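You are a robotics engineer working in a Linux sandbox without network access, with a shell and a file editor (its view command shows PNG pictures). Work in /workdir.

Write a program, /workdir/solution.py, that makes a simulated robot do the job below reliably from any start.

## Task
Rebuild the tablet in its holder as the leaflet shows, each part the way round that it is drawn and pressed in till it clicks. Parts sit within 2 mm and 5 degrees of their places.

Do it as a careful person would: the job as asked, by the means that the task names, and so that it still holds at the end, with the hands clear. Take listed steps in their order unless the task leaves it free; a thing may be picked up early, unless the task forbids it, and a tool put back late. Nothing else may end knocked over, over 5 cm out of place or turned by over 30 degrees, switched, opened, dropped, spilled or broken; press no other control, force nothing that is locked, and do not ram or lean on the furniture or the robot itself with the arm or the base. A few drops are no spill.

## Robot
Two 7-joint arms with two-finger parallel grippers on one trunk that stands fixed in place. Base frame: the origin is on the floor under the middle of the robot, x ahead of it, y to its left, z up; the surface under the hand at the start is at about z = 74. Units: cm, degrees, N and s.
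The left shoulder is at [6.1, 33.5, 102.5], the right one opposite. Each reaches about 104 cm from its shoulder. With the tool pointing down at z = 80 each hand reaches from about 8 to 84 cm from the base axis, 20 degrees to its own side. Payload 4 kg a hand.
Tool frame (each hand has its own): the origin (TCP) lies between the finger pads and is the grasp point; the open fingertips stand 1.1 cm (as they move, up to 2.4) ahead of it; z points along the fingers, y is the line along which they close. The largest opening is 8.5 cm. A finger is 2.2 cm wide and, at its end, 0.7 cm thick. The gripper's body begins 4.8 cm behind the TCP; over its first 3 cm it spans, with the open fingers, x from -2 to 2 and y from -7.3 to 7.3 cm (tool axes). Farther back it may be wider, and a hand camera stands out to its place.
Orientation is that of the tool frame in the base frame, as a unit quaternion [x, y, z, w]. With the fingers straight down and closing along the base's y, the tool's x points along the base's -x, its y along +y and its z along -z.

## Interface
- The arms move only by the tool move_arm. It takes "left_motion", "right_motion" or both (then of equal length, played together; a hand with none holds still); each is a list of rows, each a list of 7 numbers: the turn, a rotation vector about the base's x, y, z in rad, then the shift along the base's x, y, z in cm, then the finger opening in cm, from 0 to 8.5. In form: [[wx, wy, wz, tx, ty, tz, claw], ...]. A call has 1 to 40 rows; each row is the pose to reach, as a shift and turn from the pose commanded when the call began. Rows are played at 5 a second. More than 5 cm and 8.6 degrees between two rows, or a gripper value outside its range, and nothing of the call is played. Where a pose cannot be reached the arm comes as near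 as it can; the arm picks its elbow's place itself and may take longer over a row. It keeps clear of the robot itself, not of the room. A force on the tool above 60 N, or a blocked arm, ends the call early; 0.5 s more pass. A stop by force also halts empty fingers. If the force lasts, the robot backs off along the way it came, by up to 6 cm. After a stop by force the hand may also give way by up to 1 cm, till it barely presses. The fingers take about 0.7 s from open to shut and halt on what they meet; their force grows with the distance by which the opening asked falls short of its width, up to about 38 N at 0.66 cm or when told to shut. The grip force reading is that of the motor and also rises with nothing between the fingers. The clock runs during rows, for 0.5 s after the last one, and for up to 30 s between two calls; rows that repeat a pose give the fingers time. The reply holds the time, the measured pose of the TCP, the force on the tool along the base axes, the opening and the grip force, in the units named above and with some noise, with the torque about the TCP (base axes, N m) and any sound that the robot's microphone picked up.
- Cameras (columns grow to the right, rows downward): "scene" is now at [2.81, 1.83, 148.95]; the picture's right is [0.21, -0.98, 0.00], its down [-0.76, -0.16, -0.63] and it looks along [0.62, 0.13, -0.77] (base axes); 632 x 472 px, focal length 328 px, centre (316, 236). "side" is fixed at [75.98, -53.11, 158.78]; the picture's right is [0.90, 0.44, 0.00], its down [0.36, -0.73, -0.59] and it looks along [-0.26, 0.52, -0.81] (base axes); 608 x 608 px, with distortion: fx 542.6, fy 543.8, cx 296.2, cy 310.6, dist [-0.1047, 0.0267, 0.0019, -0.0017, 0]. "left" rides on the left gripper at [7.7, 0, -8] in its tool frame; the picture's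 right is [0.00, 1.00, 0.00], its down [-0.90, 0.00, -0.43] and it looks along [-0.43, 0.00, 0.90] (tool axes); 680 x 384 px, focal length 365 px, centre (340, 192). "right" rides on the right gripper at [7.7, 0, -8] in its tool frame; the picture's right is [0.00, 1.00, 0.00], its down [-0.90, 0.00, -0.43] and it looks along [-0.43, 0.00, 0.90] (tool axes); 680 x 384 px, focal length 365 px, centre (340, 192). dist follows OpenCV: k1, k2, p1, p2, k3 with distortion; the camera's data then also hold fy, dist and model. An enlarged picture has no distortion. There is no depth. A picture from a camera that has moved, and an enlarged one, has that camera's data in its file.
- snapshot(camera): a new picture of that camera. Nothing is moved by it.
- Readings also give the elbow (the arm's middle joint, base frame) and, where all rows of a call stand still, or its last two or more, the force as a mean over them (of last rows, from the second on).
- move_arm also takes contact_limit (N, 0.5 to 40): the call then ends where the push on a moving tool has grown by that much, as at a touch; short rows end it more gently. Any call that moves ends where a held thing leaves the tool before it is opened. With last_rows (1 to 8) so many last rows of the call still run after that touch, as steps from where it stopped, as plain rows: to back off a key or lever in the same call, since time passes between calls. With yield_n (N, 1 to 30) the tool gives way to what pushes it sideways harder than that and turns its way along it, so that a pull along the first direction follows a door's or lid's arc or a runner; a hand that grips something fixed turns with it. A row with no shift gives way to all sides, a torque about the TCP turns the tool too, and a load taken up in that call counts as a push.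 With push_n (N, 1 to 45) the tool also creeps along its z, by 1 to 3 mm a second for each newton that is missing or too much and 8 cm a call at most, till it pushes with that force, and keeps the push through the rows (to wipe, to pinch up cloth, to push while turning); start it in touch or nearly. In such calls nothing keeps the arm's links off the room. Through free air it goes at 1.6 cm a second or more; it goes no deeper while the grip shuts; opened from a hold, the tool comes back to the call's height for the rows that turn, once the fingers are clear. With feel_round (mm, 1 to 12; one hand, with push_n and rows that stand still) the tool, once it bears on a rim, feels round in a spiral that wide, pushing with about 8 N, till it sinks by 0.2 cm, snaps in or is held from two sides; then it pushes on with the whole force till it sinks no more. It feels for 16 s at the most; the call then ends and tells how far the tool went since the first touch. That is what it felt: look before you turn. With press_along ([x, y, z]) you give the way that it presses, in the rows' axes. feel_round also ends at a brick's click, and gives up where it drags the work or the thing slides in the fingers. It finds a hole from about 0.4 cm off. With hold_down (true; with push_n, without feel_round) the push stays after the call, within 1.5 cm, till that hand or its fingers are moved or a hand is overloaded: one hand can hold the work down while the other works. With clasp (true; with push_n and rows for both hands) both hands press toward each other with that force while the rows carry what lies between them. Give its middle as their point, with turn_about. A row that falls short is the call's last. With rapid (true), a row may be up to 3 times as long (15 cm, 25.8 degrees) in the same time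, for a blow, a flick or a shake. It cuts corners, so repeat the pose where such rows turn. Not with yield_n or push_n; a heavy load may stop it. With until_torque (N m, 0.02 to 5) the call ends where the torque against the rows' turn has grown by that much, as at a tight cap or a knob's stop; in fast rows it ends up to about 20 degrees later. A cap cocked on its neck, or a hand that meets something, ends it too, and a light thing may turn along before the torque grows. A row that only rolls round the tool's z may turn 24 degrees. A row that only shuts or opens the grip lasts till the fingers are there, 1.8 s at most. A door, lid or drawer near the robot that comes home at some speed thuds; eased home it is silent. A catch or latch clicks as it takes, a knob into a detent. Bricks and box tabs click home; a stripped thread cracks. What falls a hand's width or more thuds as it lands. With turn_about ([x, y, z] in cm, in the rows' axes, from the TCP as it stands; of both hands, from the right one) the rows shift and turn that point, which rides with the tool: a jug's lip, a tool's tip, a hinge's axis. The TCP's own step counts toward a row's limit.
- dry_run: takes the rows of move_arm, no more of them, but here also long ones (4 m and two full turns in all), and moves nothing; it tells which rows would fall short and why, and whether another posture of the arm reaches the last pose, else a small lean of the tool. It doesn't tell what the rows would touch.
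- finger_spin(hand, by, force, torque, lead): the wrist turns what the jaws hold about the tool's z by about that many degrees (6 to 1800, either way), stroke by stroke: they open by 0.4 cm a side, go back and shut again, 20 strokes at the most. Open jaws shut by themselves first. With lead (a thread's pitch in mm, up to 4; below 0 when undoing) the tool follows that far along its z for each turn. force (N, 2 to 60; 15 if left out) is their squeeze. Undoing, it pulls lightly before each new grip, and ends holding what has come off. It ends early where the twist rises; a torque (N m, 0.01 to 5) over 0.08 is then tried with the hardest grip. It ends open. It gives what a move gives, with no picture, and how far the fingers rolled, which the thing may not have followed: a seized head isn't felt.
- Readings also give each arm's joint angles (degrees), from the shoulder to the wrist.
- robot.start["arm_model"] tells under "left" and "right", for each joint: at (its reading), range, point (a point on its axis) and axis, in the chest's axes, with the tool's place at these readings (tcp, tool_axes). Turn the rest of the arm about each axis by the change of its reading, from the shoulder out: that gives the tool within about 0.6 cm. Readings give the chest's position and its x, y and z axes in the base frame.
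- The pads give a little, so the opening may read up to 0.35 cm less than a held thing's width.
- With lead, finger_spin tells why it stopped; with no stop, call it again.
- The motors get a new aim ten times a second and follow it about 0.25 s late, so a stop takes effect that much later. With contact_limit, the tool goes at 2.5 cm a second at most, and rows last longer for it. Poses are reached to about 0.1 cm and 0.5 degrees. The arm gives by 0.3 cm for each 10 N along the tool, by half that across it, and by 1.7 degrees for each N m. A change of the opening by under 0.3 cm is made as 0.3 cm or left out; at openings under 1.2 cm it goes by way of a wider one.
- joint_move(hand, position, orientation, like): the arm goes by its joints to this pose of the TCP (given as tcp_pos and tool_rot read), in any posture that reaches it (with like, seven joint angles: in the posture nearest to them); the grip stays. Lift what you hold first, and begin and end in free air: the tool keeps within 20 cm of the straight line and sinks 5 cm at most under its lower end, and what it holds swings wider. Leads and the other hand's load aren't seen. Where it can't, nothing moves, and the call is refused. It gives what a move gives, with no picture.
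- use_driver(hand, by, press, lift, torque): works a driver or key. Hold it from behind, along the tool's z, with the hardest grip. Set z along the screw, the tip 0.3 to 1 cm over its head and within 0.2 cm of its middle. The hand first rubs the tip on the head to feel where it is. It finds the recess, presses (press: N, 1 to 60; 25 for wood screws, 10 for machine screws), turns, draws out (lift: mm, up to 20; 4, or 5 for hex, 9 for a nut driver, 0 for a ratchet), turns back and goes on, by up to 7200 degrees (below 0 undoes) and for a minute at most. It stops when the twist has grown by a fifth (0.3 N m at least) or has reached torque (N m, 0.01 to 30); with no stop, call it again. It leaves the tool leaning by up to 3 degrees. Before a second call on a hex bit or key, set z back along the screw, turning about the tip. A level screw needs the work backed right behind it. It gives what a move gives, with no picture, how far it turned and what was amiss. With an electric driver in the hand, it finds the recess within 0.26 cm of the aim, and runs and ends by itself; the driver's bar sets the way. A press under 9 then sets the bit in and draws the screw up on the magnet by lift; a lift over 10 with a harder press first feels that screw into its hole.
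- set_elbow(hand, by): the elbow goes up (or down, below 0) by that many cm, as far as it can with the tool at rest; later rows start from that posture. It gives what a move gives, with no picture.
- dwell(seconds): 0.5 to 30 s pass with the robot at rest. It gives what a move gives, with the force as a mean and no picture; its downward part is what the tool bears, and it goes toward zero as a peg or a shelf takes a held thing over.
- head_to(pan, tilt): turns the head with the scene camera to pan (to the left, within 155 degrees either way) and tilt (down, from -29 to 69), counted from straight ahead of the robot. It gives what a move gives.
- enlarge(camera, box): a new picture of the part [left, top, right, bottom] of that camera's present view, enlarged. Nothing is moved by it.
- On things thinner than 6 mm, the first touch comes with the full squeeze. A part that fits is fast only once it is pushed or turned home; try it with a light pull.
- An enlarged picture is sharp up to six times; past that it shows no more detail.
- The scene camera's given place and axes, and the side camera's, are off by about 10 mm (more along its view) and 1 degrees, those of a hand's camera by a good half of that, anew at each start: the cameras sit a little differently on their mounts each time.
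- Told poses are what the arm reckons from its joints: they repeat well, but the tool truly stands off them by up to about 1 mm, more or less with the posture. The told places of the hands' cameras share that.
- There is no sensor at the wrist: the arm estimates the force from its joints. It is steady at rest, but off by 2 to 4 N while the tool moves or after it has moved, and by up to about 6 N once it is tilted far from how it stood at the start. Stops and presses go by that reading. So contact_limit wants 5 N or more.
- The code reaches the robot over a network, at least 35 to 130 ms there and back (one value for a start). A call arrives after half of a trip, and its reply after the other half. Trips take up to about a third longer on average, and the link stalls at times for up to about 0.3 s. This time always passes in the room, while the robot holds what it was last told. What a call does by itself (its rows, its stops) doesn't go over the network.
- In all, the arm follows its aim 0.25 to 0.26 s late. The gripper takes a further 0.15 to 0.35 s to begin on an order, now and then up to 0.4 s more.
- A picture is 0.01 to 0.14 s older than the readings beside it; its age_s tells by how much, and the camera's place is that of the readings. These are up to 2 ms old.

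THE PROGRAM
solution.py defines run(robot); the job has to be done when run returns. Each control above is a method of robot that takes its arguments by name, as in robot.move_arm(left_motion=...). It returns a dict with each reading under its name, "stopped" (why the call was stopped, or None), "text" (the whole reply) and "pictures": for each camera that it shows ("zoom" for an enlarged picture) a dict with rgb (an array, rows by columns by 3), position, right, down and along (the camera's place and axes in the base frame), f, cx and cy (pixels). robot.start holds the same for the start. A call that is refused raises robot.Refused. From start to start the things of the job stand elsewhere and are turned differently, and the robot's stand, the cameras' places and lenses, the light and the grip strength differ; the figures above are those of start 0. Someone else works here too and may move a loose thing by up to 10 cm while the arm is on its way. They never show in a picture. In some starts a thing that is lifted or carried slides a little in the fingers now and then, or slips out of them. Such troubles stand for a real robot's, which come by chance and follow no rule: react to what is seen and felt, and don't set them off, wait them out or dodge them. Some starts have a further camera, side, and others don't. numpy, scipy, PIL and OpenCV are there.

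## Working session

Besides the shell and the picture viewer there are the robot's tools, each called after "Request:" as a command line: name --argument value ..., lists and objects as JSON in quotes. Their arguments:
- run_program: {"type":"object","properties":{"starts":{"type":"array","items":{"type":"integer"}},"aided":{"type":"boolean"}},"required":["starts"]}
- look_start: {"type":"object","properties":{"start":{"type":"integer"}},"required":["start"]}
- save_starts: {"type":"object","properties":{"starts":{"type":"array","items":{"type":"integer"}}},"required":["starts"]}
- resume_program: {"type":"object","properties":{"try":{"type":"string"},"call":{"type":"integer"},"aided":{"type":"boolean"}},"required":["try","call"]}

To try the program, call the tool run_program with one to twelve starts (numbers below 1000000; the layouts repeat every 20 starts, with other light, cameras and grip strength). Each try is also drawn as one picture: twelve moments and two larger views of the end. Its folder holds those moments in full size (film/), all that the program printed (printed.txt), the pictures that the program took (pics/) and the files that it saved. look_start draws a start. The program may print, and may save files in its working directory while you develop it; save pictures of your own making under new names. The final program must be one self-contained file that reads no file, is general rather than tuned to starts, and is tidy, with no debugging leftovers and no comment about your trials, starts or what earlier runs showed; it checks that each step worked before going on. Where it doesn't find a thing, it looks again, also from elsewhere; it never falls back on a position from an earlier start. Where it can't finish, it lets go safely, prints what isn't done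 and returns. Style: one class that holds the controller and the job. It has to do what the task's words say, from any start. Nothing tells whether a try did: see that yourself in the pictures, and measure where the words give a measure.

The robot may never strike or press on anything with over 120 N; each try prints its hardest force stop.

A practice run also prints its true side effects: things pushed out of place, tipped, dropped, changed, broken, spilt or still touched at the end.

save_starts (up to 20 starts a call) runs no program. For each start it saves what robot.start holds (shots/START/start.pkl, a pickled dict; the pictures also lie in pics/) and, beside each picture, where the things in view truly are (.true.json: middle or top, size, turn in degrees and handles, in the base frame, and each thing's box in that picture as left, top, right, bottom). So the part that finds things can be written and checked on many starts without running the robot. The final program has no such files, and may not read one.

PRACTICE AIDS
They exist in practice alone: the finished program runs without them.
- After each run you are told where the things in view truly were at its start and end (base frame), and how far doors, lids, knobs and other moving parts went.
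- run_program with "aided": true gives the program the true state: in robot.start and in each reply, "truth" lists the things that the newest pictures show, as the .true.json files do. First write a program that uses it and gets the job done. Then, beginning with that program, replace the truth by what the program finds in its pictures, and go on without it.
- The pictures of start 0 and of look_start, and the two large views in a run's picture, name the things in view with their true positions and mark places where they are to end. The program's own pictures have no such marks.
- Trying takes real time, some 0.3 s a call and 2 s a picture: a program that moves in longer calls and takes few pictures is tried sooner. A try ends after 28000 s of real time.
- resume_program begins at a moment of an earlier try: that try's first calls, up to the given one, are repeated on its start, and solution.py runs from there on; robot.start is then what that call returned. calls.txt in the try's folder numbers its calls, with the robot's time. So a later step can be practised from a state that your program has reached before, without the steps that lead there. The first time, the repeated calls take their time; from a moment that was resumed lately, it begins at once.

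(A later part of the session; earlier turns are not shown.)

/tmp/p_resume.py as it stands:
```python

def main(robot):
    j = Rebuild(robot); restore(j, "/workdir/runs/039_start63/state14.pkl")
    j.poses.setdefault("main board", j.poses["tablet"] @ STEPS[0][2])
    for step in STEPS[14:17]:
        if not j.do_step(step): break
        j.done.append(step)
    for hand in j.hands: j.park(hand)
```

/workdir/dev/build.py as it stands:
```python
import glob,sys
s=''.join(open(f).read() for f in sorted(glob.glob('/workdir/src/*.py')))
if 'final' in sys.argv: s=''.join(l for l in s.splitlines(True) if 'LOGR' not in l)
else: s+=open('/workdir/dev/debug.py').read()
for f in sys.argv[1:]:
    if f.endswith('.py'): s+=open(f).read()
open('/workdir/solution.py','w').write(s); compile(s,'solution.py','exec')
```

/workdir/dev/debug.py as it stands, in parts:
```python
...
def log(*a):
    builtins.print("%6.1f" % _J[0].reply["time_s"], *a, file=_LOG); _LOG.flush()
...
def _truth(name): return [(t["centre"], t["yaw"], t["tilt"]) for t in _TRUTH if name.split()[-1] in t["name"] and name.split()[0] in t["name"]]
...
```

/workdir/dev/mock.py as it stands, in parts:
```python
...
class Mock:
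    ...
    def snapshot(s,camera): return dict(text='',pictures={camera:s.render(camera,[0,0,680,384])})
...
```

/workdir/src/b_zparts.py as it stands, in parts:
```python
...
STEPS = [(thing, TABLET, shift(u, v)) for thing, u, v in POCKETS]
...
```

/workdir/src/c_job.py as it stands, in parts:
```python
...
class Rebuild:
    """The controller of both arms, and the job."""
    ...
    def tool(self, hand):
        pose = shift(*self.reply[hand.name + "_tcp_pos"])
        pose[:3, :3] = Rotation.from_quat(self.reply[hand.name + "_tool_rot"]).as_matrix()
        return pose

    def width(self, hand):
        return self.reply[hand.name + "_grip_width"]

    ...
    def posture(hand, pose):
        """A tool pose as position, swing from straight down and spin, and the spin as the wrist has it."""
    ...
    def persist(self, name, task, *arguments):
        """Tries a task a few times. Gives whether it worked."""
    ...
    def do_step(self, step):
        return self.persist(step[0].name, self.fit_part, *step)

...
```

```bash
cd /workdir; sed -n 1000,1400p solution.py
```

```text
            marks = markings(views, thing, pose) if lie is thing else 0
            if lie is thing:
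                shows = score > 0.4 and marks > 0.45
            else:
                clear_back = lie.height == thing.height and new and score > 0.6 and match > 1
                empty_stand = abs(middle[2] - hand.floor - PEDESTAL) < 0.3 and (by_stand < 0.8 or not new)
                shows = (clear_back or stands_out(views[0], lie, pose)) and not empty_stand
            ground = hand.floor + (0 if self.in_tablet(middle, -0.4) else MAT if by_stand < 2.2 else TABLE)
            possible = (shows and match > 0.68 and ground - 0.4 < pose[2, 3] + lie.foot < heights[-1] + 0.25
                        and (new or not self.occupied(middle)) and not self.shows_other(views[0], middle))
            if possible:
                merit = score + match + 0.4 * marks - 0.1 * (tilt_of(guess) > 1)
                found.append((merit, (lie, self.as_drawn(lie, pose))))
        return max(found, key=lambda entry: entry[0])[1]

    def sight(self, hand, thing, pose, margin=1.0, depth=0.0):
        """Looks at a part that should lie near a pose, within `depth` of its height. Gives picture, pose and match."""
        view = self.look(hand, thing, pose, margin)
        spread = [1, 1, 0.15, 0.7, 0.4, 3] if thing is COVER else [1, 1, depth, 0, 0, 10]
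        fits = [fit_upright(view, thing, pose, 0.8 * margin, spread)]
        if fits[0][1] < thing.likeness:
            radius = margin + 1 + 0.3 * thing.half.max()
            view = self.look(hand, thing, pose, radius + 0.5)
            for _, guess in search([view], thing.shapes, pose[:3, 3], radius, thing.span)[:3]:
                turned = (yaw_of(guess) - yaw_of(pose) + thing.span / 2) % thing.span - thing.span / 2
                guess = levelled(shift(*guess[:3, 3]) @ turn(z=yaw_of(pose) + turned))
                fits.append(fit_upright(view, thing, guess, 0.4, spread))
                if abs(turned) < 50:
                    break
        seen, match = best_of(fits)
        if match < 0.75 * thing.likeness:
            raise Setback("it does not lie where it should")
        if abs(yaw_of(inverse(pose) @ seen)) > 55 or turned_round(view, thing, seen, match):
            raise Setback("it lies the wrong way round")
        return view, seen, match

    def measure(self, hand, thing, pose, over):
        """A lying part's exact pose, from two pictures; the hand ends `over` it."""
        views, rays = [], []
        for stand in (self.beside(hand, over), over):
            self.travel(hand, stand)
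            view, pose, _ = self.sight(hand, thing, pose, depth=0.3)
            views.append(view)
            rays.append((pose[:3, 3] - view.pose[:3, 3], view.pose[:3, 3]))
        (first, start), (second, end) = rays
        pose[:3, 3] = end + np.linalg.lstsq(np.c_[second, -first], start - end, rcond=None)[0][0] * second
        pose, match = fit(views, thing.edges, pose, 0.15, [0.3, 0.3, 0.3, 0, 0, 2])
        if match < 0.6 or not TABLE - 0.3 < pose[2, 3] + thing.foot - hand.floor < 2:
            raise Setback("it does not lie flat where it was seen")
        for height in hand.floor + np.array([PEDESTAL, MAT, TABLE]):
            if abs(pose[2, 3] - height) < 0.15:
                pose = at_height(views[-1], pose, (pose[2, 3] + height) / 2)
        return pose

    def free_spot(self, hand):
        """A bare spot of the table before the tablet that both hands reach."""
        spots = [self.poses[TABLET.name] @ shift(u, v, TABLE) for u in (-4, 0, 4) for v in (-12, -16)]
        view, costs = self.view_from_above(hand, spots[2][:3, 3], 28), []
        for spot in spots:
            colours = sample(softened(view, spot[:3, 3], 0.2), project(view, carry_points(spot, floor_grid((3, 3), 3))))
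            far = max(self.stretch(each, shift(z=HOVER + 2.5) @ spot @ DOWN) for each in self.hands)
            costs.append(abs(colours - np.median(colours, axis=(0, 1))).max() + 10 * max(0, abs(far - 66) - 4))
        return spots[np.argmin(costs)]

    # ------------------------------------------------------------ handling parts

    def plan(self, thing, pose, goal, steepest, axes, aside=np.eye(4)):
        """The hand and grip that take a part from its pose to the goal with the least lean, or None."""
        plans = []
        low = thing.low if abs(pose[2, 3] - self.holder[2, 3] - PEDESTAL) < 0.4 else min(-0.06, thing.low + 0.2)
        for hand, axis, flip, lean, roll in itertools.product(
                self.hands, axes, (0, 180), range(-steepest, steepest + 1, 2), (0, -3, 3, -6, 6)):
            grip, width = grip_on(thing, axis, flip, lean, low - 0.003 * abs(lean), roll)
            ends = [shift(z=HOVER) @ end @ aside @ grip for end in (pose, goal)]
            stretch = max(self.stretch(hand, end) for end in ends)
            if stretch <= FULL_REACH and all(self.reaches(hand, end, FULL_REACH) for end in ends):
                wrists = [self.posture(hand, end)[1] for end in ends]
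                cost = (max(lean, -2 * lean) + 8 * abs(roll) + 2 * hand.parked + 8 * max(0, stretch - EASY_REACH)
                        + 0.02 * abs(wrists[0] - wrists[1]) + 0.01 * abs(wrists[0] - 180)
                        + 0.03 * max(0, 30 - min(wrists), max(wrists) - 270))
                plans.append(Record(cost=cost, hand=hand, grip=aside @ grip, width=width))
        return min(plans, key=lambda plan: plan.cost, default=None)

    def approach(self, pose, plan):
        """Takes the open hand to where it will come at a part from."""
        if plan is None:
            raise Setback("it is out of reach")
        over = shift(z=HOVER) @ pose @ plan.grip
        if over[2, 2] > -0.7:
            over = shift(z=2.5) @ pose @ plan.grip @ shift(z=-HOVER)
        self.travel(plan.hand, over, claw=min(8.5, plan.width + 0.8))
        return over

    def grasp(self, thing, pose, plan, slack):
        """Feels down beside a part whose size is known to within `slack`, grips it and lifts it, and it alone."""
        hand, target = plan.hand, pose @ plan.grip
        self.feel(hand, target, 9)
        short, opening = self.tool(hand)[2, 3] - target[2, 3], hand.claw
        if short > thing.height + slack - 0.37:
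            raise Setback("there is no room for the fingers")
        for height in max(0, short - 0.15), short + 0.27:  # the second is clear of the pockets' rims
            self.move(hand, shift(z=height) @ target, claw=plan.width - slack - 0.05, rest=3)
            if not self.holds(hand) or abs(self.width(hand) - plan.width) > slack:
                break
            before = self.look(hand)
            hand.held = inverse(before.tool) @ pose
            self.move(hand, shift(z=short + 0.9) @ target, pace=0.45)
            if not comes_along(before, self.look(hand), thing, pose):
                return
            self.move(hand, shift(z=height) @ target, pace=0.3)
            self.move(hand, hand.aim, claw=opening, rest=3)
            hand.held = None
        raise Setback("the grip missed it")

    def pick(self, thing, pose, plan):
        """Measures a lying part, grips it, lifts it and notes how it sits in the fingers."""
        over, hand = self.approach(pose, plan), plan.hand
        pose = self.measure(hand, thing, pose, over)
        lifted = shift(z=max(1.2, hand.floor + CARRY - pose[2, 3])) @ pose @ plan.grip
        self.move(hand, lifted, rest=0)
        self.grasp(thing, pose, plan, 0.25)
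        hand.held = hand.held @ turn(z=-yaw_of(plan.grip @ hand.held))
        if not self.look_at_held(hand, thing):
            raise Setback("the grip missed it")
        self.move(hand, lifted, pace=0.7, rest=0)

    def look_at_held(self, hand, thing):
        """Checks that a part is still held, and notes how. Gives whether it could be seen."""
        if not self.holds(hand):
            raise Setback("it slipped out of the fingers")
        view = self.look(hand, thing, self.tool(hand) @ hand.held)
        pose, match = best_of(fit_upright(view, thing, view.tool @ hand.held, reach, [0.2, 0.2, 0, 0, 0, 0.1])
                              for reach in (0.4, 1.0))
        if match > 0.5:
            hand.held = inverse(view.tool) @ pose
        return match > 0.5

    def set_down(self, hand, thing, goal, base=None):
        """Carries a held part over the goal, lowers it and lets go. With a base the goal is a place in that."""
        place = goal if base is None else self.poses[base.name] @ goal
        height = max(hand.floor, place[2, 3]) + CARRY
        self.move(hand, *[levelled(end, height) @ inverse(hand.held) for end in (hand.aim @ hand.held, place)],
                  pace=3.0, rest=2)
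        self.look_at_held(hand, thing)
        ground = place[2, 3] + 0.03
        if base is not None:
            place = self.refresh(hand, base, thing, self.tool(hand) @ hand.held) @ goal
            ground = self.poses[base.name][2, 3] + thing.clear
        target = place @ inverse(hand.held)
        target = shift(z=max(0, ground - lowest(target, self.width(hand)))) @ target
        self.move(hand, shift(z=0.5) @ target, pace=0.5, contact_limit=10)
        self.move(hand, target, pace=0.15)
        self.release(hand)
        return place

    def release(self, hand, opening=0.3):
        """Opens the fingers a little and lifts them."""
        if hand.held is not None:
            self.work.last_seen, hand.held = (hand.aim @ hand.held)[:3, 3], None
        with suppress(Setback):
            self.move(hand, hand.aim, claw=min(8.5, self.width(hand) + opening), rest=3)
        self.lift(hand)

    def bring(self, thing, pose, base, seat):
        """Lays a part in its place, by way of the table if no one grip suits both ends. Gives the hand."""
        goal, axes = shift(z=DETENT) @ seat, thing.across
        place = self.poses[base.name] @ goal
        plan = self.plan(thing, pose, place, 16, axes)
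        if cost_of(plan) > (99 if thing is BOARD else 20):
            spot = self.free_spot(self.nearer_hand(pose[:3, 3]))
            relays = [(self.plan(thing, pose, rest, 30, axes), self.plan(thing, rest, place, 30, axes), rest)
                      for rest in (spot @ turn(z=yaw) for yaw in (0, 70, -70))]
            first, second, rest = min(relays, key=lambda relay: cost_of(*relay[:2]))
            if cost_of(first, second) + 10 < cost_of(plan):
                self.pick(thing, pose, first)
                pose, plan = self.set_down(first.hand, thing, rest), second
        self.pick(thing, pose, plan)
        self.set_down(plan.hand, thing, goal, base)
        return plan.hand

    # ------------------------------------------------------------ parts that have gone astray

    def count_try(self, place):
        """How often the part has been found at this place before."""
        work = self.work
        work.tries = work.tries + 1 if norm((place - work.astray)[:2]) < 0.8 else 0
        work.astray = place
        return work.tries

    def drag(self, top, half, choice):
        """Moves a part towards open ground: drawn by its top or swept along, the best way or one that is next best."""
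        tablet, place = self.poses[TABLET.name], top[:3, 3]
        u, v, _ = carry_points(inverse(tablet), place)
        homeward = tablet[:2, :2] @ ((3.1 * np.sign(u) - u, -1.5 - v) if self.in_tablet(place) else (-u, -14 - v))
        lure = 0.04 * homeward / norm(homeward) + 0.5 * top[:2, 2]

        def cost(way):
            stations = [shift(*far * way) @ levelled(top) for far in (1.3, 2.6)]
            return np.mean([clutter(self.work.before.view, station, half + 0.5) for station in stations]) - lure @ way

        way = sorted((turn(z=angle)[:2, 0] for angle in range(0, 360, 45)), key=cost)[2 * choice % 7]
        hand, spot = self.nearer_hand(place), shift(*place) @ turn(z=yaw_of(tablet))
        flat = tilt_of(self.pressing_pose(hand, spot) @ DOWN) < 1  # flat fingertips may overhang the part
        ahead, sink = 0.7 if flat else min(0.6, 0.7 * half.min()), 0
        if choice % 2 and not self.in_tablet(place) and half.max() < 3:
            ahead, sink = -half.max() - 1.3, 0.3
        self.draw(hand, shift(*ahead * way, -sink) @ spot, shift(*(2.6 - min(0, ahead)) * way), 0, 0.5)

    def grips_by_room(self, lie, lying):
        """The ways to grip a part, as axis and shift from its middle; those with most room for the fingers first."""
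        (block, pose), grips = block_round(lie, lying), []
        for (axis, across), side in itertools.product(zip("uv", np.eye(2)), (0, -1, 1)):
            along = across[::-1]
            aside = shift(*side * along * max(0.75, 0.6 * block.half @ along))
            fingers = [pose @ aside @ shift(*way * across * (block.half + 0.65)) for way in (-1, 1)]
            cost = max(clutter(self.work.before.view, finger, 0.55 * across + 1.1 * along) for finger in fingers)
            cost += max(0, abs(across @ pose[:2, :2].T @ lying[:2, 2]) - 0.35)  # what it leans on is in the way
            if block.half @ across < 3.9:
                grips.append((cost + 0.03 * abs(side) + 0.03 * (axis not in lie.across), axis, aside))
        return [grip[1:] for grip in sorted(grips, key=lambda grip: grip[0])]

    def clear_away(self, block, pose, axis, aside, rests):
        """Takes whatever fills a block to one of some poses on open ground. Gives that pose."""
        plan, rest = min(((self.plan(block, pose, rest, 30, axis, aside), rest) for rest in rests),
                         key=lambda entry: cost_of(entry[0]))
        over, hand = self.approach(pose, plan), plan.hand
        self.grasp(block, pose, plan, 0.55)
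        self.move(hand, shift(z=-2) @ over, pace=0.5)
        return self.set_down(hand, block, rest)

    def turning_spot(self, spot, across):
        """The hand that can lean far over at a spot, its heading there, and how a part has to lie for it."""
        hand = max(self.hands, key=lambda each: norm(spot[:3, 3] - each.shoulder))
        for angle in (25, 15, 5, -5):
            heading = shift(*spot[:3, 3]) @ turn(z=-angle * hand.side)
            if self.stretch(hand, heading @ turn(z=180) @ tips_at(CAMERA_OVER, 2, 0)) > 38:
                break
        return hand, heading, heading @ turn(z=-90 * (across == "u"))

    def turn_over(self, hand, thing, lie, pose, heading):
        """Grips a part that stands on an edge or lies face down, leans the hand far over and lets it topple."""
        across = lie.across[0]
        first, last = (0, CAMERA_OVER) if lie.height > thing.height else (CAMERA_OVER, CAMERA_UNDER)
        grip, width = grip_on(lie, across, 180, first, -0.08)
        to_end = max(0, lie.half["vu".index(across)] - 0.9) * grip[:2, 2]
        self.pick(lie, pose, Record(hand=hand, grip=shift(*-to_end) @ grip, width=width))
        target = heading @ turn(z=180 * (last > 0)) @ tips_at(last, self.width(hand), 0)
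        foot = carry_points(target @ hand.held, corners_of(lie, 0))[:, 2].min()
        target = shift(z=0.1 + max(0, heading[2, 3] - foot)) @ target
        height = max(hand.floor + 5, target[2, 3] + 3)
        self.move(hand, *[shift(z=height - end[2, 3]) @ end for end in (hand.aim, target)], pace=3.0)
        self.feel(hand, target)
        self.release(hand, 1.2)

    def fetch(self, thing, lie, pose, base, seat):
        """Lays a part that has gone astray in its place; tries another way each time. Gives the hand."""
        rounds, tries = divmod(self.count_try(pose[:3, 3]), 3)
        block, upright = block_round(lie, pose)
        grips = self.grips_by_room(lie, pose)
        if tries == 2 or not grips:
            self.drag(pose @ shift(z=lie.height), block.half, rounds)
            raise Setback("it had to be drawn clear")
        axis, aside = grips[(2 * rounds + tries) % len(grips)]
        if lie is not thing:
            hand, heading, rest = self.turning_spot(self.free_spot(self.nearer_hand(pose[:3, 3])), lie.across[0])
            self.clear_away(block, upright, axis, aside, [rest, rest @ turn(z=180)])
            self.turn_over(hand, thing, lie, rest, heading)
            self.work.tries = -1
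            raise Setback("it had to be turned over")
        self.work.stuck = False
        if tilt_of(pose) > 6 or aside[:2, 3].any() or axis not in thing.across:
            if thing is BOARD:  # it is too thin to be taken up again from the table
                place = self.poses[base.name] @ seat
                self.clear_away(block, upright, axis, aside, [place @ shift(z=0.4), place @ shift(0, -5, 0.3)])
                raise Setback("it had to be laid on the tablet")
            spot = self.free_spot(self.nearer_hand(pose[:3, 3]))
            pose = self.clear_away(block, upright, axis, aside, [spot @ turn(z=yaw) for yaw in (0, 70, -70)])
        return self.bring(thing, levelled(pose), base, seat)

    # ------------------------------------------------------------ pressing

    def pressing_pose(self, hand, spot, claw=0.0):
        """The pose in which a hand's fingertips touch a spot; spread ones stand side by side along u."""
        wrist = self.posture(hand, hand.aim)[1]
        poses = [(max(lean, -2 * lean) + 0.02 * abs(self.posture(hand, pose)[1] - wrist), pose)
                 for lean in range(-12, 41, 2) for spin in ((90, 270) if claw > 1 else (0, 90, 180, 270))
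                 for pose in [spot @ turn(z=spin) @ tips_at(lean, claw, CORNER if lean == 0 else 0)]
                 if self.reaches(hand, shift(z=HOVER) @ pose)]
        if not poses:
            raise Setback("a place is out of reach")
        return min(poses, key=lambda entry: entry[0])[1]

    @staticmethod
    def dive(hand, depth):
        """The shift that presses straight down: the arm's give would else push outward."""
        inward = hand.shoulder[:2] - hand.aim[:2, 3]
        return shift(*0.2 * depth * inward / norm(inward), -depth)

    def draw(self, hand, spot, way, claw, depth):
        """Sets the fingertips on what lies at a spot, presses as far as `depth` and draws that along."""
        touch = self.pressing_pose(hand, spot, claw)
        self.travel(hand, shift(z=HOVER) @ touch, claw=claw)
        if not self.feel(hand, self.dive(hand, 0.35) @ touch, 8):
            depth += 0.25
        if depth > 0.35:
            self.move(hand, self.dive(hand, depth - 0.35) @ hand.aim, pace=0.3)
        with suppress(Setback):
            self.move(hand, way @ hand.aim, pace=0.12 + 0.05 * norm(to_vector(inverse(touch) @ way @ touch)[:3]),
                      rest=2, contact_limit=14)
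        self.lift(hand)

    def hover(self, hand, thing, pose, aside):
        """Takes a hand over a part or `aside` of it, and so far back that its fingers do not hide the part."""
        claw = thing.spread * (thing is COVER)
        touch = self.pressing_pose(hand, levelled(pose) @ shift(z=thing.height), claw)
        over = shift(z=HOVER + 2 * (thing is COVER)) @ touch
        corners = carry_points(inverse(over) @ pose, corners_of(thing, 0.3))
        hidden = np.max(1.2 - 0.61 * (corners[:, 2] - 2.5) - corners[:, 0]) * (claw == 0)
        self.travel(hand, self.leaned(hand, over @ shift(-np.clip(hidden, 0, 3), aside), pose[:3, 3]), claw=claw)

    def misfit(self, hand, thing, base, seat, pose, aside=0):
        """Looks at a part near a pose. Gives where it and its place are, how it is off, and if it is face up."""
        self.hover(hand, thing, pose, aside)
        place = (self.poses[base.name] if thing is COVER else self.refresh(hand, base, thing, pose)) @ seat
        view, pose, match = self.sight(hand, thing, levelled(pose, place[2, 3]), 2.0 if thing is COVER else 0.7)
        error = to_vector(inverse(place) @ pose)
        return Record(pose=pose, place=place, way=-error[:2], off=norm(error[:2]),
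                      turned=abs(error[5]) * (thing.span > 1), face_up=match + markings([view], thing, pose) > 1.25)

    def square(self, hand, thing, base, seat, pose, sure):
        """Draws a part that lies at or beside its place into that place, harder while it sticks. Gives the place."""
        depth, last = 0.35, np.inf
        for attempt in range(6):
            seen = self.misfit(hand, thing, base, seat, pose)
            if not (sure or seen.face_up or self.misfit(hand, thing, base, seat, pose, 3).face_up):  # past any glare
                raise Setback("it does not seem to lie face up")
            slack = 0.12 + 0.025 * attempt
            if seen.off < slack and seen.turned < min(2.5 + 0.3 * attempt, np.degrees(slack / norm(thing.half))):
                return seen.place
            depth, last = min(1.2, depth + 0.4 * (seen.off > max(slack, 0.7 * last))), seen.off
            u, v = thing.presses[0]
            if thing is COVER and depth > 0.35:  # this eases its leading edge, which may have sunk behind the wall
                v = -4.9 * np.sign(seen.way[1])
            pose, lying = seen.place, levelled(seen.pose)
            goal = levelled(pose, lying[2, 3]) if thing.span > 1 else shift(*(pose - lying)[:2, 3]) @ lying
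            self.draw(hand, lying @ shift(u, v, thing.height), goal @ inverse(lying), thing.spread, depth)
        if thing is COVER and seen.off < 0.4:  # the tablet may have shifted under it
            return seen.place
        self.work.stuck = True
        raise Setback("it does not go into its place")

    def press(self, hand, spot):
        """Presses on a spot with shut fingertips, harder and harder and giving way to the sides, till a click."""
        touch = self.pressing_pose(hand, spot)
        self.travel(hand, shift(z=HOVER) @ touch, claw=0)
        self.move(hand, shift(z=0.4) @ touch, pace=2, rest=2)
        rest, clicks, aim, load = self.force(hand), self.clicks, touch, np.zeros(3)
        with suppress(Setback):
            while self.clicks == clicks and load[2] < 46 and aim[2, 3] > touch[2, 3] - 3.5:
                give = load[:2] - np.clip(load[:2], -2, 2)
                aim = shift(*give / 40) @ self.dive(hand, 0.4) @ aim
                stir = [shift(x, y) @ aim for x, y in ((0.2, 0), (0, 0.2), (-0.2, 0), (0, -0.2)) if load[2] > 24]
                self.move(hand, aim, *stir, aim, pace=0.3, rest=0)
                load = self.force(hand) - rest
            self.move(hand, touch, pace=0.5, rest=0)
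        self.lift(hand)

    def press_home(self, hand, thing, base, place):
        """Presses a part in; if one has popped out meanwhile, also those near it."""
        spots = [place @ shift(u + aside, v + aside, thing.height)
                 for (u, v), aside in zip(thing.presses * 3, (0, 0.15, -0.15))]
        others = [self.poses[into.name] @ seat @ shift(*other.presses[0], other.height)
                  for other, into, seat in self.done if (base is COVER) == (COVER in (other, into))]
        others.sort(key=lambda spot: norm(spot[:3, 3] - place[:3, 3]))
        for spot in spots + others[:4] * (self.work.popped and thing is not COVER):
            if self.clicks <= len(self.done):
                self.press(hand, spot)
        if self.clicks <= len(self.done):
            if not self.work.doubted:
                raise Setback("it does not click in")
            self.clicks += 1  # the click before was its own after all

    def confirm(self, hand, thing, base, seat):
        """Checks that a part has clicked and lies in its place, from either side if need be. Gives its pose."""
        for aside in (0, 3, -3):
            with suppress(Setback):
                seen = self.misfit(hand, thing, base, seat, self.poses[base.name] @ seat, aside)
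                if seen.off < (0.45 if thing is COVER else 0.25) and seen.turned < 5 and self.clicks > len(self.done):
                    return seen.pose
        self.work.doubted = self.clicks > len(self.done)
        self.clicks -= self.work.doubted
        raise Setback("it does not sit right in its place")

    # ------------------------------------------------------------ the back cover

    @staticmethod
    def hinged(cover, tilt):
        """A pose of the cover with its near edge raised about its far edge."""
        return cover @ shift(*FAR_EDGE) @ turn(x=-tilt) @ shift(*-FAR_EDGE)

    @staticmethod
```

```bash
cd /workdir && sed -n 1526,1611p solution.py; grep -n "MOTOR" solution.py; cat dev/resume.sh; cat dev/debug.py; ls dev
```

```text
    # ------------------------------------------------------------ the job

    def lay_in(self, thing, base, seat):
        """Gets a part to its place from wherever it is. Gives the hand at work, and its pose if it lay there."""
        place, fresh = self.poses[base.name] @ seat, self.work.before is None
        if fresh:
            lie, pose = thing, self.find(thing)
            self.overview(pose[:3, 3], place[:3, 3])
        else:
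            lie, pose = self.trace(thing)
        error = to_vector(inverse(place) @ pose)
        far, angle = (8, 60) if thing is BOARD else (1.5, 6) if thing is COVER else (0.6 * thing.half.min(), 20)
        near = norm(error[:2]) < far and abs(error[5]) * (thing.span > 1) < angle and self.in_tablet(pose[:3, 3])
        if lie is thing and near and not self.work.stuck:
            return self.nearer_hand(place[:3, 3]), levelled(pose, place[2, 3])
        if self.work.doubted and norm(error[:2]) < 0.3:  # pulling at it would lift the tablet
            raise Impasse("it has clicked in askew")
        if thing is COVER:
            on_stand = norm(pose[:3, 3] - self.work.before.start) < 2.5 and tilt_of(pose) < 3
            (self.bring_cover if on_stand else self.clasp_cover)(pose, place)
            return self.nearer_hand(place[:3, 3]), None
        return self.bring(thing, pose, base, seat) if fresh else self.fetch(thing, lie, pose, base, seat), None

    def fit_part(self, thing, base, seat):
        """One attempt at a step, from whatever state the last one left."""
        hand = self.nearer_hand(carry_points(self.poses[base.name], seat[:3, 3]))
        if self.clicks <= len(self.done):
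            hand, found = self.lay_in(thing, base, seat)
            pose = self.poses[base.name] @ seat if found is None else found
            place = self.square(hand, thing, base, shift(z=DETENT) @ seat, pose, found is not None)
            self.press_home(hand, thing, base, place)
        self.poses[thing.name] = self.confirm(hand, thing, base, seat)

    def recover(self):
        """Puts down what is held and lifts the hands."""
        for hand in self.hands:
            with suppress(Setback):
                if hand.held is not None and abs(hand.held[1, 2]) > 0.9:  # only the cover is held by its faces
                    self.shed_cover(hand)
                elif hand.held is not None and self.holds(hand):
                    drop = hand.floor + TABLE - lowest(hand.aim, self.width(hand))
                    self.move(hand, shift(z=drop) @ hand.aim, pace=0.3, contact_limit=6)
            if not hand.parked:
                self.release(hand)

    def prepare(self):
        for hand in self.hands:
            self.park(hand)
        self.find_tablet()
        for hand in self.hands:
            self.calibrate(hand)
        self.survey_table()

    def persist(self, name, task, *arguments):
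        """Tries a task a few times. Gives whether it worked."""
        self.work = self.new_work()
        for _ in range(ATTEMPTS):
            try:
                task(*arguments)
                return True
            except Exception as trouble:  # whatever it was, the hands must let go safely
                print(f"{name}: {trouble}")
                self.recover()
                if isinstance(trouble, Impasse):
                    break
        return False

    def do_step(self, step):
        return self.persist(step[0].name, self.fit_part, *step)

    def run(self):
        if self.persist(TABLET.name, self.prepare):
            for step in STEPS:
                if not self.do_step(step):
                    break
                self.done.append(step)
        for hand in self.hands:
            with suppress(self.robot.Refused):
                self.park(hand)
        left = [step[0].name for step in STEPS[len(self.done):]]
        print("Not fitted: " + ", ".join(left) if left else "The tablet is rebuilt.")


def run(robot):
    Rebuild(robot).run()
484:MOTOR = part("vibration motor", [disc(0, 0, 0.6, 0.4, SILVER, 0), disc(0, 0, 0.42, 0.4, RED)], 1)
515:POCKETS = [(BOARD, -0.8, 4.2), (LARGE_CAMERA, -8, 4.4), (SMALL_CAMERA, 6, 4.5), (MOTOR, -8, -0.5),
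928:            self.loose[MOTOR.name] = [shift(*pose[:3, 3]) @ turn(z=np.median(turns)) for pose in self.loose[MOTOR.name]]
#!/bin/bash
# usage: resume.sh RUNNO STEP [LASTSTEP]  -> builds solution.py that restores the state and prints the call number
n=${1%%:*}; st=${1#*:}; d=$(ls -d /workdir/runs/$(printf %03d $n)_*start$st)
cat > /tmp/p_resume.py <<EOF

def main(robot):
    j = Rebuild(robot); restore(j, "$d/state$(printf %02d $2).pkl")
    j.poses.setdefault("main board", j.poses["tablet"] @ STEPS[0][2])
    for step in STEPS[$2:${3:-17}]:
        if not j.do_step(step): break
        j.done.append(step)
    for hand in j.hands: j.park(hand)
EOF
python3 /workdir/dev/build.py /tmp/p_resume.py; grep "STEP $2 " $d/log.txt; basename $d


# ======== development hooks ========
import builtins, time as _time, pickle as _pickle
np.set_printoptions(precision=2, suppress=True, linewidth=220)
_LOG = open("log.txt", "w"); _VIEWS = []; _J = [None]
def log(*a):
    builtins.print("%6.1f" % _J[0].reply["time_s"], *a, file=_LOG); _LOG.flush()
def _v(p): return to_vector(p).round(2)
def _wrap(name, after):
    orig = getattr(Rebuild, name)
    def f(self, *a, **k):
        try: r = orig(self, *a, **k)
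        except Setback as e:
            if name in ("play", "fit_part", "prepare"): log("  !!", name, e)
            if name == "play": _play(self, None, *a, **k)
            raise
        try: after(self, r, *a, **k)
        except Exception as e: log('  hook', name, repr(e))
        return r
    setattr(Rebuild, name, f)
_init = Rebuild.__init__
def _i(self, robot): _init(self, robot); _J[0] = self
Rebuild.__init__ = _i
_fit = fit
def fit(views, edges, pose, reach, spread):
    r = _fit(views, edges, pose, reach, spread)
    if edges is COVER.edges: log('   coverfit', _v(r[0]), '%.2f' % r[1])
    for v in views[-1:]:
        if getattr(v, "best", (0, 0, -1))[2] < r[1] or len(views) > 1: v.best = (edges, r[0], r[1], pose)
    return r
_fu = fit_upright
def fit_upright(view, thing, pose, reach, spread):
    r = _fu(view, thing, pose, reach, spread)
    if getattr(view, "best", (0, 0, -1))[2] < r[1]: view.best = (thing.edges, r[0], r[1], pose)
    return r
def _look(self, v, hand, thing=None, pose=None, margin=0):
    import inspect
    v.tag = "%d %s %s %s" % (len(_VIEWS), inspect.stack()[2].function, hand.name[0], thing.name if thing else ""); v.t = self.reply["time_s"]
    _VIEWS.append(v); v.truth = list(_TRUTH)
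    if thing is not None and thing.name == "back cover": log("   truth", [(t["centre"], t["yaw"], t["tilt"]) for t in _TRUTH if t["name"] == "back cover"])
    if VERBOSE > 1: log("      mount", _v(inverse(v.tool) @ v.told))
    for o in _VIEWS[-8:-7]: _VIEWS[-8] = Record(**_packed(o))
def _packed(v):
    d = dict(vars(v)); d.pop("changed", None)
    if v.rgb.ndim == 3: d["rgb"] = cv2.imencode(".jpg", v.rgb.astype(np.uint8), [1, 97, cv2.IMWRITE_JPEG_SAMPLING_FACTOR, cv2.IMWRITE_JPEG_SAMPLING_FACTOR_444])[1]; d["clear"] = cv2.imencode(".png", v.clear.astype(np.uint8))[1]
    return d
_wrap("look", _look)
def _play(self, r, hand, rows, other=None, **k):
    t = self.reply["text"]; extra = [l for l in t.split("\n") if l and not l.startswith(("left", "right", "time", "chest", "head", "stops so far", "stopped in"))]
    if "short" in t: extra += [l for l in t.split("\n") if "short" in l]
    if extra: log("   text:", [e[:200] for e in extra])
    if VERBOSE:
        import inspect
        fn = [s.function for s in inspect.stack()[2:6] if s.function not in ("f", "move", "travel")][:1]
        log("     ", fn, hand.name[0], "err", self.tool(hand)[:3, 3] - hand.aim[:3, 3], "F", self.force(hand), "w", self.width(hand), self.reply[hand.name + "_grip_force"], "q", np.round(self.reply[hand.name + "_joint angles"]).astype(int))
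VERBOSE = 1; STOP_AT_FAILURE = False
_wrap("play", _play)
_wrap("find_tablet", lambda s, r: log("tablet", _v(s.poses["tablet"])))
_wrap("calibrate", lambda s, r, h: log("eye", h.name, _v(h.eye), "tablet", _v(s.poses["tablet"])))
_se = Rebuild.solve_eye
def _solve(hand, sightings, tablet, floor=None):
    r = _se(hand, sightings, tablet, floor)
    if len(sightings) >= 5 or floor: log("  solve", _v(hand.eye), _v(r), floor)
    if floor:
        for t, s in sightings: log("      res", _v(inverse(r) @ t @ hand.eye @ s))
    return r
Rebuild.solve_eye = staticmethod(_solve)
_wrap("survey", lambda s, r, p, things: log("survey", p, {t.name: [(_v(q)[[0, 1, 2, 5]]).tolist() for q in s.loose[t.name]] for t in things}))
_wrap("plan", lambda s, r, t, p, g, *a: log("PLAN", t.name, r and (r.hand.name, "cost %.1f" % r.cost, "w", r.width, "post", s.posture(r.hand, g @ r.grip)[0][3:])))
_wrap("measure", lambda s, r, h, t, p, o, level=1: log("  measured", _v(r), "z-floor %.2f" % (r[2, 3] - h.floor), "match %.2f" % _VIEWS[-1].best[2]))
_wrap("pick", lambda s, r, t, p, plan: log("  held", _v(plan.grip @ plan.hand.held), "match %.2f" % _VIEWS[-1].best[2], "w", s.width(plan.hand)))
_lah = Rebuild.look_at_held
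def _lah2(s, h, t):
    old = h.held
    try: return _lah(s, h, t)
    finally: log("  slid", _v(inverse(old) @ h.held), "match %.2f" % getattr(_VIEWS[-1], "best", (0, 0, -1))[2], "w", s.width(h))
Rebuild.look_at_held = _lah2
_rf = Rebuild.refresh
def _rf2(s, h, b, *a):
    old = s.poses[b.name]; r = _rf(s, h, b, *a)
    if b is BOARD: return r
    log("  refresh", h.name[0], b.name, _v(inverse(old) @ r)[[0, 1, 2, 5]], "holder", _v(inverse(s.holder) @ r)[[0, 1, 5]] if b is TABLET else "", "match %.2f" % _VIEWS[-1].best[2]); return r
Rebuild.refresh = _rf2
_wrap("misfit", lambda s, r, *a: log("  CHECK", _v(inverse(r.place) @ r.pose)[[0, 1, 2, 5]], "match %.2f" % _VIEWS[-1].best[2], "" if r.face_up else "NOT FACE UP"))
_wrap("draw", lambda s, r, h, p, way, c, d: log("  DRAW", (way @ p - p)[:2, 3], d))
_wrap("prepare", lambda s, r: None)
_wrap("press", lambda s, r, *a: log("  PRESS clicks", s.clicks, "of", len(s.done) + 1))
_wrap("free_spot", lambda s, r, *a: log("  RELAY", _v(inverse(s.poses["tablet"]) @ r)))
_wrap("fit_part", lambda s, r, *a: None)
for _n in ("pinch_cover", "carry_cover", "lay_cover"): _wrap(_n, lambda s, r, *a, _n=_n: log("  done", _n, [(h.name, _v(h.held)) for h in s.hands if h.held is not None]))
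def _truth(name): return [(t["centre"], t["yaw"], t["tilt"]) for t in _TRUTH if name.split()[-1] in t["name"] and name.split()[0] in t["name"]]
def _kind(t, lie): return "UP" if lie is t else "EDGE" if lie.height > t.height else "DOWN"
def LOGREC(t, lie, score, match, new, ok, pose): log("     lie", _kind(t, lie), "%.2f %.2f new %.2f" % (score, match, new), int(ok), _v(pose).round(1))
def LOGRTROUBLE(t):
    if not isinstance(t, Setback):
        import traceback; log('!! CRASH', traceback.format_exc()); print('CRASH', repr(t))
def LOGRISE(stayed, rose): log("  rise: err stayed %.0f rose %.0f" % (stayed, rose), "ALONG" * int(stayed > 1.1 * rose + 3))
_ch = changes
def changes(*a):
    r = _ch(*a); log("  changes", [(round(float(p.area), 1), p.place[:2].round(1).tolist()) for p in sorted(r, key=lambda e: -e.area)[:5]]); return r
_wrap("recognise", lambda s, r, t, p, radius, o: log("  RECOGNISE", p, r and (_kind(t, r[0]), _v(r[1])), "truth", _truth(t.name)))
_wrap("drag", lambda s, r, p, h, c: log("  DRAG", p[:3, 3], c))
_wrap("turn_over", lambda s, r, *a: log("  TIPPED"))
_wrap("clear_away", lambda s, r, *a: log("  CLEARED"))
_wrap("grips_by_room", lambda s, r, lie, p: log("  GRIPS", s.work.tries, [a + "%+.1f" % q[:2, 3].sum() for a, q in r], "half"))
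_ds = Rebuild.do_step
def _state(s): return dict(poses=s.poses, loose=s.loose, done=len(s.done), clicks=s.clicks, holder=s.holder, hands=[dict(floor=h.floor, eye=h.eye, aim=h.aim, claw=h.claw, parked=h.parked) for h in s.hands])
def _ds2(s, step):
    log("STEP", len(s.done), step[0].name, "call", _CALLS[0]); _pickle.dump(_state(s), open("state%02d.pkl" % len(s.done), "wb"))
    if not _ds(s, step):
        log("GAVE UP", step[0].name); print("GAVE UP", step[0].name)
        if step[0] in (BOARD, COVER) or STOP_AT_FAILURE: return False
        s.clicks = len(s.done) + 1; s.poses[step[0].name] = s.poses[step[1].name] @ step[2]
    return True
Rebuild.do_step = _ds2
def restore(s, path):
    st = _pickle.load(open(path, "rb")); s.poses, s.loose, s.clicks = st["poses"], st["loose"], st["clicks"]; s.done = STEPS[:st["done"]]
    s.holder = st.get("holder", s.poses["tablet"]); [s.loose.setdefault(t[0].name, []) for t in STEPS]
    for h in s.hands: h.floor = s.holder[2, 3]
    for h, d in zip(s.hands, st["hands"]): vars(h).update(d)
def print(*a): _PRINTED.append(" ".join(map(str, a)))
_PRINTED = []
_CALLS = [0]
class _Counted:
    def __init__(self, r): self._r = r; self.start = r.start; self.Refused = r.Refused
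    def __getattr__(self, n):
        f = getattr(self._r, n)
        def g(**k):
            _CALLS[0] += 1; r = f(**k)
            if "truth" in r and r.get("pictures"): _TRUTH[:] = r["truth"]["things"] if isinstance(r["truth"], dict) else r["truth"]
            return r
        return g
_TRUTH = []
def main(robot): Rebuild(robot).run()
def run(robot):
    t0 = _time.time()
    try: main(_Counted(robot))
    except Exception as e:
        import traceback; log('!! CRASH', traceback.format_exc()); print('CRASH', repr(e))
    finally:
        builtins.print(len(_PRINTED), "lines;", [l for l in _PRINTED if "GAVE" in l or "CRASH" in l], _PRINTED[-1:])
        log("real", _time.time() - t0, "cpu", _time.process_time(), "views", len(_VIEWS))
        import resource; log('rss MB', resource.getrusage(0).ru_maxrss // 1024); out = [_packed(v) for v in _VIEWS]
        _pickle.dump(out, open("views.pkl", "wb"))
a.png
b.png
ba.py
base.py
big.png
build.py
cam0_left.npy
cam0_right.npy
cover.png
cover.sh
cv.sh
debug.py
drops.py
ed.py
ends.py
firsts.py
lg.sh
lib.py
m.py
meas.py
mkpairs.py
mock.py
off.py
p1.py
p_boss.py
p_cover.py
p_doubt.py
p_drop.py
p_flip.py
p_lean.py
p_spin.py
pics.py
pops.py
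recs.py
resume.sh
rv.py
sheet.py
show.py
slips.py
small.png
small_side.png
st.sh
stp.sh
sum.py
t1.py
t10.py
t14.py
t14e.py
t14s.py
t15.py
t16.py
t17.py
t18.py
t2.py
t3.py
t4.py
t5.py
t6.py
t7.py
t8.py
t8n.py
t8r.py
t9.py
tablet.png
top.py
top2.py
tops.py
tr.py
v.py
views.py
why.py
yaws.py
```

```bash
cd /workdir && head -c 600 runs/054_start103/calls.txt; echo; cat dev/off.py | head -50; cat dev/pics.py; sed -n 470,520p solution.py
```

```text
1 1.1 s dwell
2 1.2 s snapshot
3 1.3 s snapshot
4 5.1 s joint_move
5 17.8 s joint_move
6 21.2 s move_arm
7 21.3 s snapshot
8 24.4 s move_arm
9 24.5 s snapshot
10 28.9 s move_arm
11 29.0 s snapshot
12 33.4 s move_arm
13 33.5 s snapshot
14 38.3 s move_arm
15 38.4 s snapshot
16 42.6 s move_arm
17 42.9 s snapshot
18 46.8 s move_arm
19 49.0 s move_arm
20 50.2 s move_arm
21 53.7 s move_arm
22 54.7 s joint_move
23 58.6 s move_arm
24 58.7 s snapshot
25 63.1 s move_arm
26 63.2 s snapshot
27 67.5 s move_arm
28 67.7 s snapshot
29 72.5 s move_arm
30 72.6 s snapshot
31 76.9 s move_arm
32 77.1 s snapshot
33
import sys, json, cv2, numpy as np
src = "".join(open(f"/workdir/src/{n}.py").read() for n in ("a_models","b_vision","b_zparts","c_job"))
src = "\n".join(l for l in src.split("\n") if "LOGR" not in l)
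exec(src)
np.set_printoptions(precision=2, suppress=True, linewidth=200)
def load(d, n, kind="zoom"):
    p=f"/workdir/runs/{d}/pics/{n:03d}_{kind}"
    j=json.load(open(p+".json")); rgb=cv2.imread(p+".png")[...,::-1].astype(np.float32)
    v=Record(rgb=np.ascontiguousarray(rgb), pose=Rebuild.told_camera(j), f=j["f"], centre=np.array([j["cx"],j["cy"]]))
    v.clear=np.pad(np.ones(np.subtract(rgb.shape[:2],8),np.float32),4); return v
def drawfit(v, edges, pose, colour=(255,0,0), im=None):
    im=v.rgb.astype(np.uint8).copy() if im is None else im
    for p in project(v, carry_points(pose, edges[:,:3])): cv2.circle(im,(int(p[0]),int(p[1])),1,colour,-1)
    return im
# usage: pics.py RUNDIR COLS SCALE n n ...   (pictures of a final-build run, by call number)
import sys,glob,cv2,numpy as np
d=glob.glob('/workdir/runs/'+sys.argv[1]+'*')[0]; cols=int(sys.argv[2]); k=float(sys.argv[3]); ims=[]
for n in sys.argv[4:]:
    f=glob.glob(d+'/pics/%03d_*.png'%int(n))[0]; im=cv2.resize(cv2.imread(f),(int(680*k),int(384*k)),interpolation=cv2.INTER_AREA)
    cv2.putText(im,f.split('/')[-1][:-4],(3,14),0,0.5,(0,255,255),1); ims.append(im)
while len(ims)%cols: ims.append(ims[0]*0)
cv2.imwrite('/workdir/dev/a.png',np.vstack([np.hstack(ims[i:i+cols]) for i in range(0,len(ims),cols)]))
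    width, depth, height = high - low
    block = part(thing.name, [box(0, 0, width, depth, (height + thing.height + 0.3) / 2, GREY)])
    return block, levelled(pose) @ shift(*(low + high)[:2] / 2, low[2])


BOARD = part("main board", [
    box(0, 0, 11.2, 2.6, 0.12, GREEN, 0.1), box(4.3, 0, 0.8, 1.6, 0.35, CREAM),
    box(-2.6, 0, 3.03, 1.63, 0.4, GOLD), box(-2.6, 0, 2.7, 1.3, 0.41, DARK),
    box(1.4, 0, 1.83, 1.63, 0.4, GOLD), box(1.4, 0, 1.5, 1.3, 0.41, DARK)],
    across="v", low=-0.3, clear=0.42, presses=((-0.4, 0), (-2.6, 0), (1.4, 0)), spread=3.3)
WIDE_SHIELD = part("wide shield", shield_shapes(3.4), 180, clear=0.36)
SMALL_SHIELD = part("small shield", shield_shapes(2.2), 180, "v", clear=0.36)
LARGE_CAMERA = part("large camera", camera_shapes(1.4, 0.48, 0.6, SILVER), 90, "u", 0.02)
SMALL_CAMERA = part("small camera", camera_shapes(1.0, 0.4, 0.5, GOLD), 90, "u")
MOTOR = part("vibration motor", [disc(0, 0, 0.6, 0.4, SILVER, 0), disc(0, 0, 0.42, 0.4, RED)], 1)
READER = part("card reader", [
    box(0, 0, 2.23, 1.43, 0.28, CREAM, 0.1, 0), box(0, 0, 2.02, 1.22, 0.38, SILVER),
    *[box(u, v, 0.5, 0.14, 0.4, DARK) for u in (-0.5, 0.5) for v in (-0.26, 0.26)]], 180, "v", -0.17)
ANTENNA = part("antenna", [
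    box(0, 0, 2.4, 0.9, 0.4, ORANGE, 0.1, 0), *[box(0.3 * k, 0, 0.13, 0.66, 0.4, GOLD) for k in range(-3, 4)]],
    180, "v")
CHARGER = part("charging board", [
    box(0, 0, 2.4, 2.0, 0.12, BLUE, 0.1), box(-0.6, 0, 0.7, 1.9, 0.46, DARK),
    box(0.73, 0, 0.84, 0.84, 0.42, SILVER, 0.1)], across="v", low=-0.25)
SOCKET = part("headphone socket", [
    box(0, 0, 1.6, 1.2, 0.55, BLUE, 0.1, 0), box(0.52, 0, 0.48, 1.08, 0.55, SILVER),
    *[box(u, 0, 0.16, 0.28, 0.55, GOLD) for u in (-0.6, -0.3, 0)]], low=0.08, clear=0.44)
SPEAKER = part("loudspeaker", [
    box(0, 0, 2.2, 3.0, 0.6, DARK, 0.25, 0), box(0, 0, 1.8, 2.6, 0.6, GREY, 0.25)], 180, "u", 0.12, 0.44)
BATTERY = part("battery", [
    box(0, 0, 5.42, 7.42, 0.46, DARK, 0.1, 0.04), box(0, 3.22, 5.26, 0.82, 0.5, GOLD),
    box(0, -2.52, 3.0, 1.22, 0.5, SILVER)],
    across="u", low=0.0, clear=0.54, presses=((0, 0), (0, 2), (0, -2)), spread=3.3)
PLATE = part("white plate", [
    box(0, 0, 9.0, 2.6, 0.4, CREAM, 0.3, 0), *[box(0.4 * k, 0, 0.12, 1.8, 0.4, GREY) for k in range(-3, 4)]],
    180, "v", clear=0.25, presses=((0, 0), (-3, 0), (3, 0)), spread=6.0)
WINDOW = part("camera window", [
    box(0, 0, 2.0, 2.0, 0.4, SILVER, 0.4, 0), disc(0, 0, 0.7, 0.4, BLACK)], 90, clear=0.25)
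COVER = part("back cover", [  # its origin lies on its upper face
    box(0, 0, 20.36, 12.56, -0.05, TEAL, 0.9), disc(-8, 4.4, 0.6, 0, DARK), box(0, -2.2, 8.8, 2.4, 0, (55, 105, 92))],
    presses=((0, 0.6), (-5, 1), (5, 1)), spread=8.5, foot=-0.65, likeness=0.55)
for ribbed in (ANTENNA, PLATE):  # evenly spaced ribs would also match one rib further on
    ribbed.edges = edges_of([*ribbed.shapes[:2], ribbed.shapes[-1]])
THICKNESS, NEAR_EDGE, FAR_EDGE = 0.65, np.array([0, -6.1, -0.65]), np.array([0, 6.28, -0.5])

POCKETS = [(BOARD, -0.8, 4.2), (LARGE_CAMERA, -8, 4.4), (SMALL_CAMERA, 6, 4.5), (MOTOR, -8, -0.5),
           (READER, -8, 1.9), (ANTENNA, 8, -0.9), (CHARGER, 8.2, 1.6), (SOCKET, 8.4, 4.5),
           (SPEAKER, -8, -3.8), (SPEAKER, 8, -3.8), (BATTERY, -3.1, -1.5), (BATTERY, 3.1, -1.5)]
FLOOR = box(0, 0, 19.8, 12.0, 0, (150, 152, 152), 0.6)
TRACES = [box(u, -0.7, 0.25, 6.0, 0, ORANGE) for u in (-6.4, 6.4)]
MARKS = [box(u, v, 0.53, 0.28, 0, GOLD) for _, u, v in POCKETS]
```

```bash
cd /workdir && cat > dev/p_motor.py <<'E'

_pl = Rebuild.play
_ON = [False]
def _pl2(self, hand, rows, *a, **k):
    try: return _pl(self, hand, rows, *a, **k)
    finally:
        if _ON[0]:
            import inspect
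            fn = [s.function for s in inspect.stack()[1:6] if s.function not in ("f", "move", "travel", "feel")][:1]
            self.robot.snapshot(camera=hand.name)
            t = _truth("vibration motor")
            log("MOT", fn, hand.name[0], t, "tool", self.posture(hand, self.tool(hand))[0].round(2), "w", self.width(hand))
Rebuild.play = _pl2
def main(robot):
    j = Rebuild(robot); j.persist("tablet", j.prepare)
    _ON[0] = True
    j.do_step(STEPS[5])
E
python3 dev/build.py dev/p_motor.py
```

```text
(no output)
```

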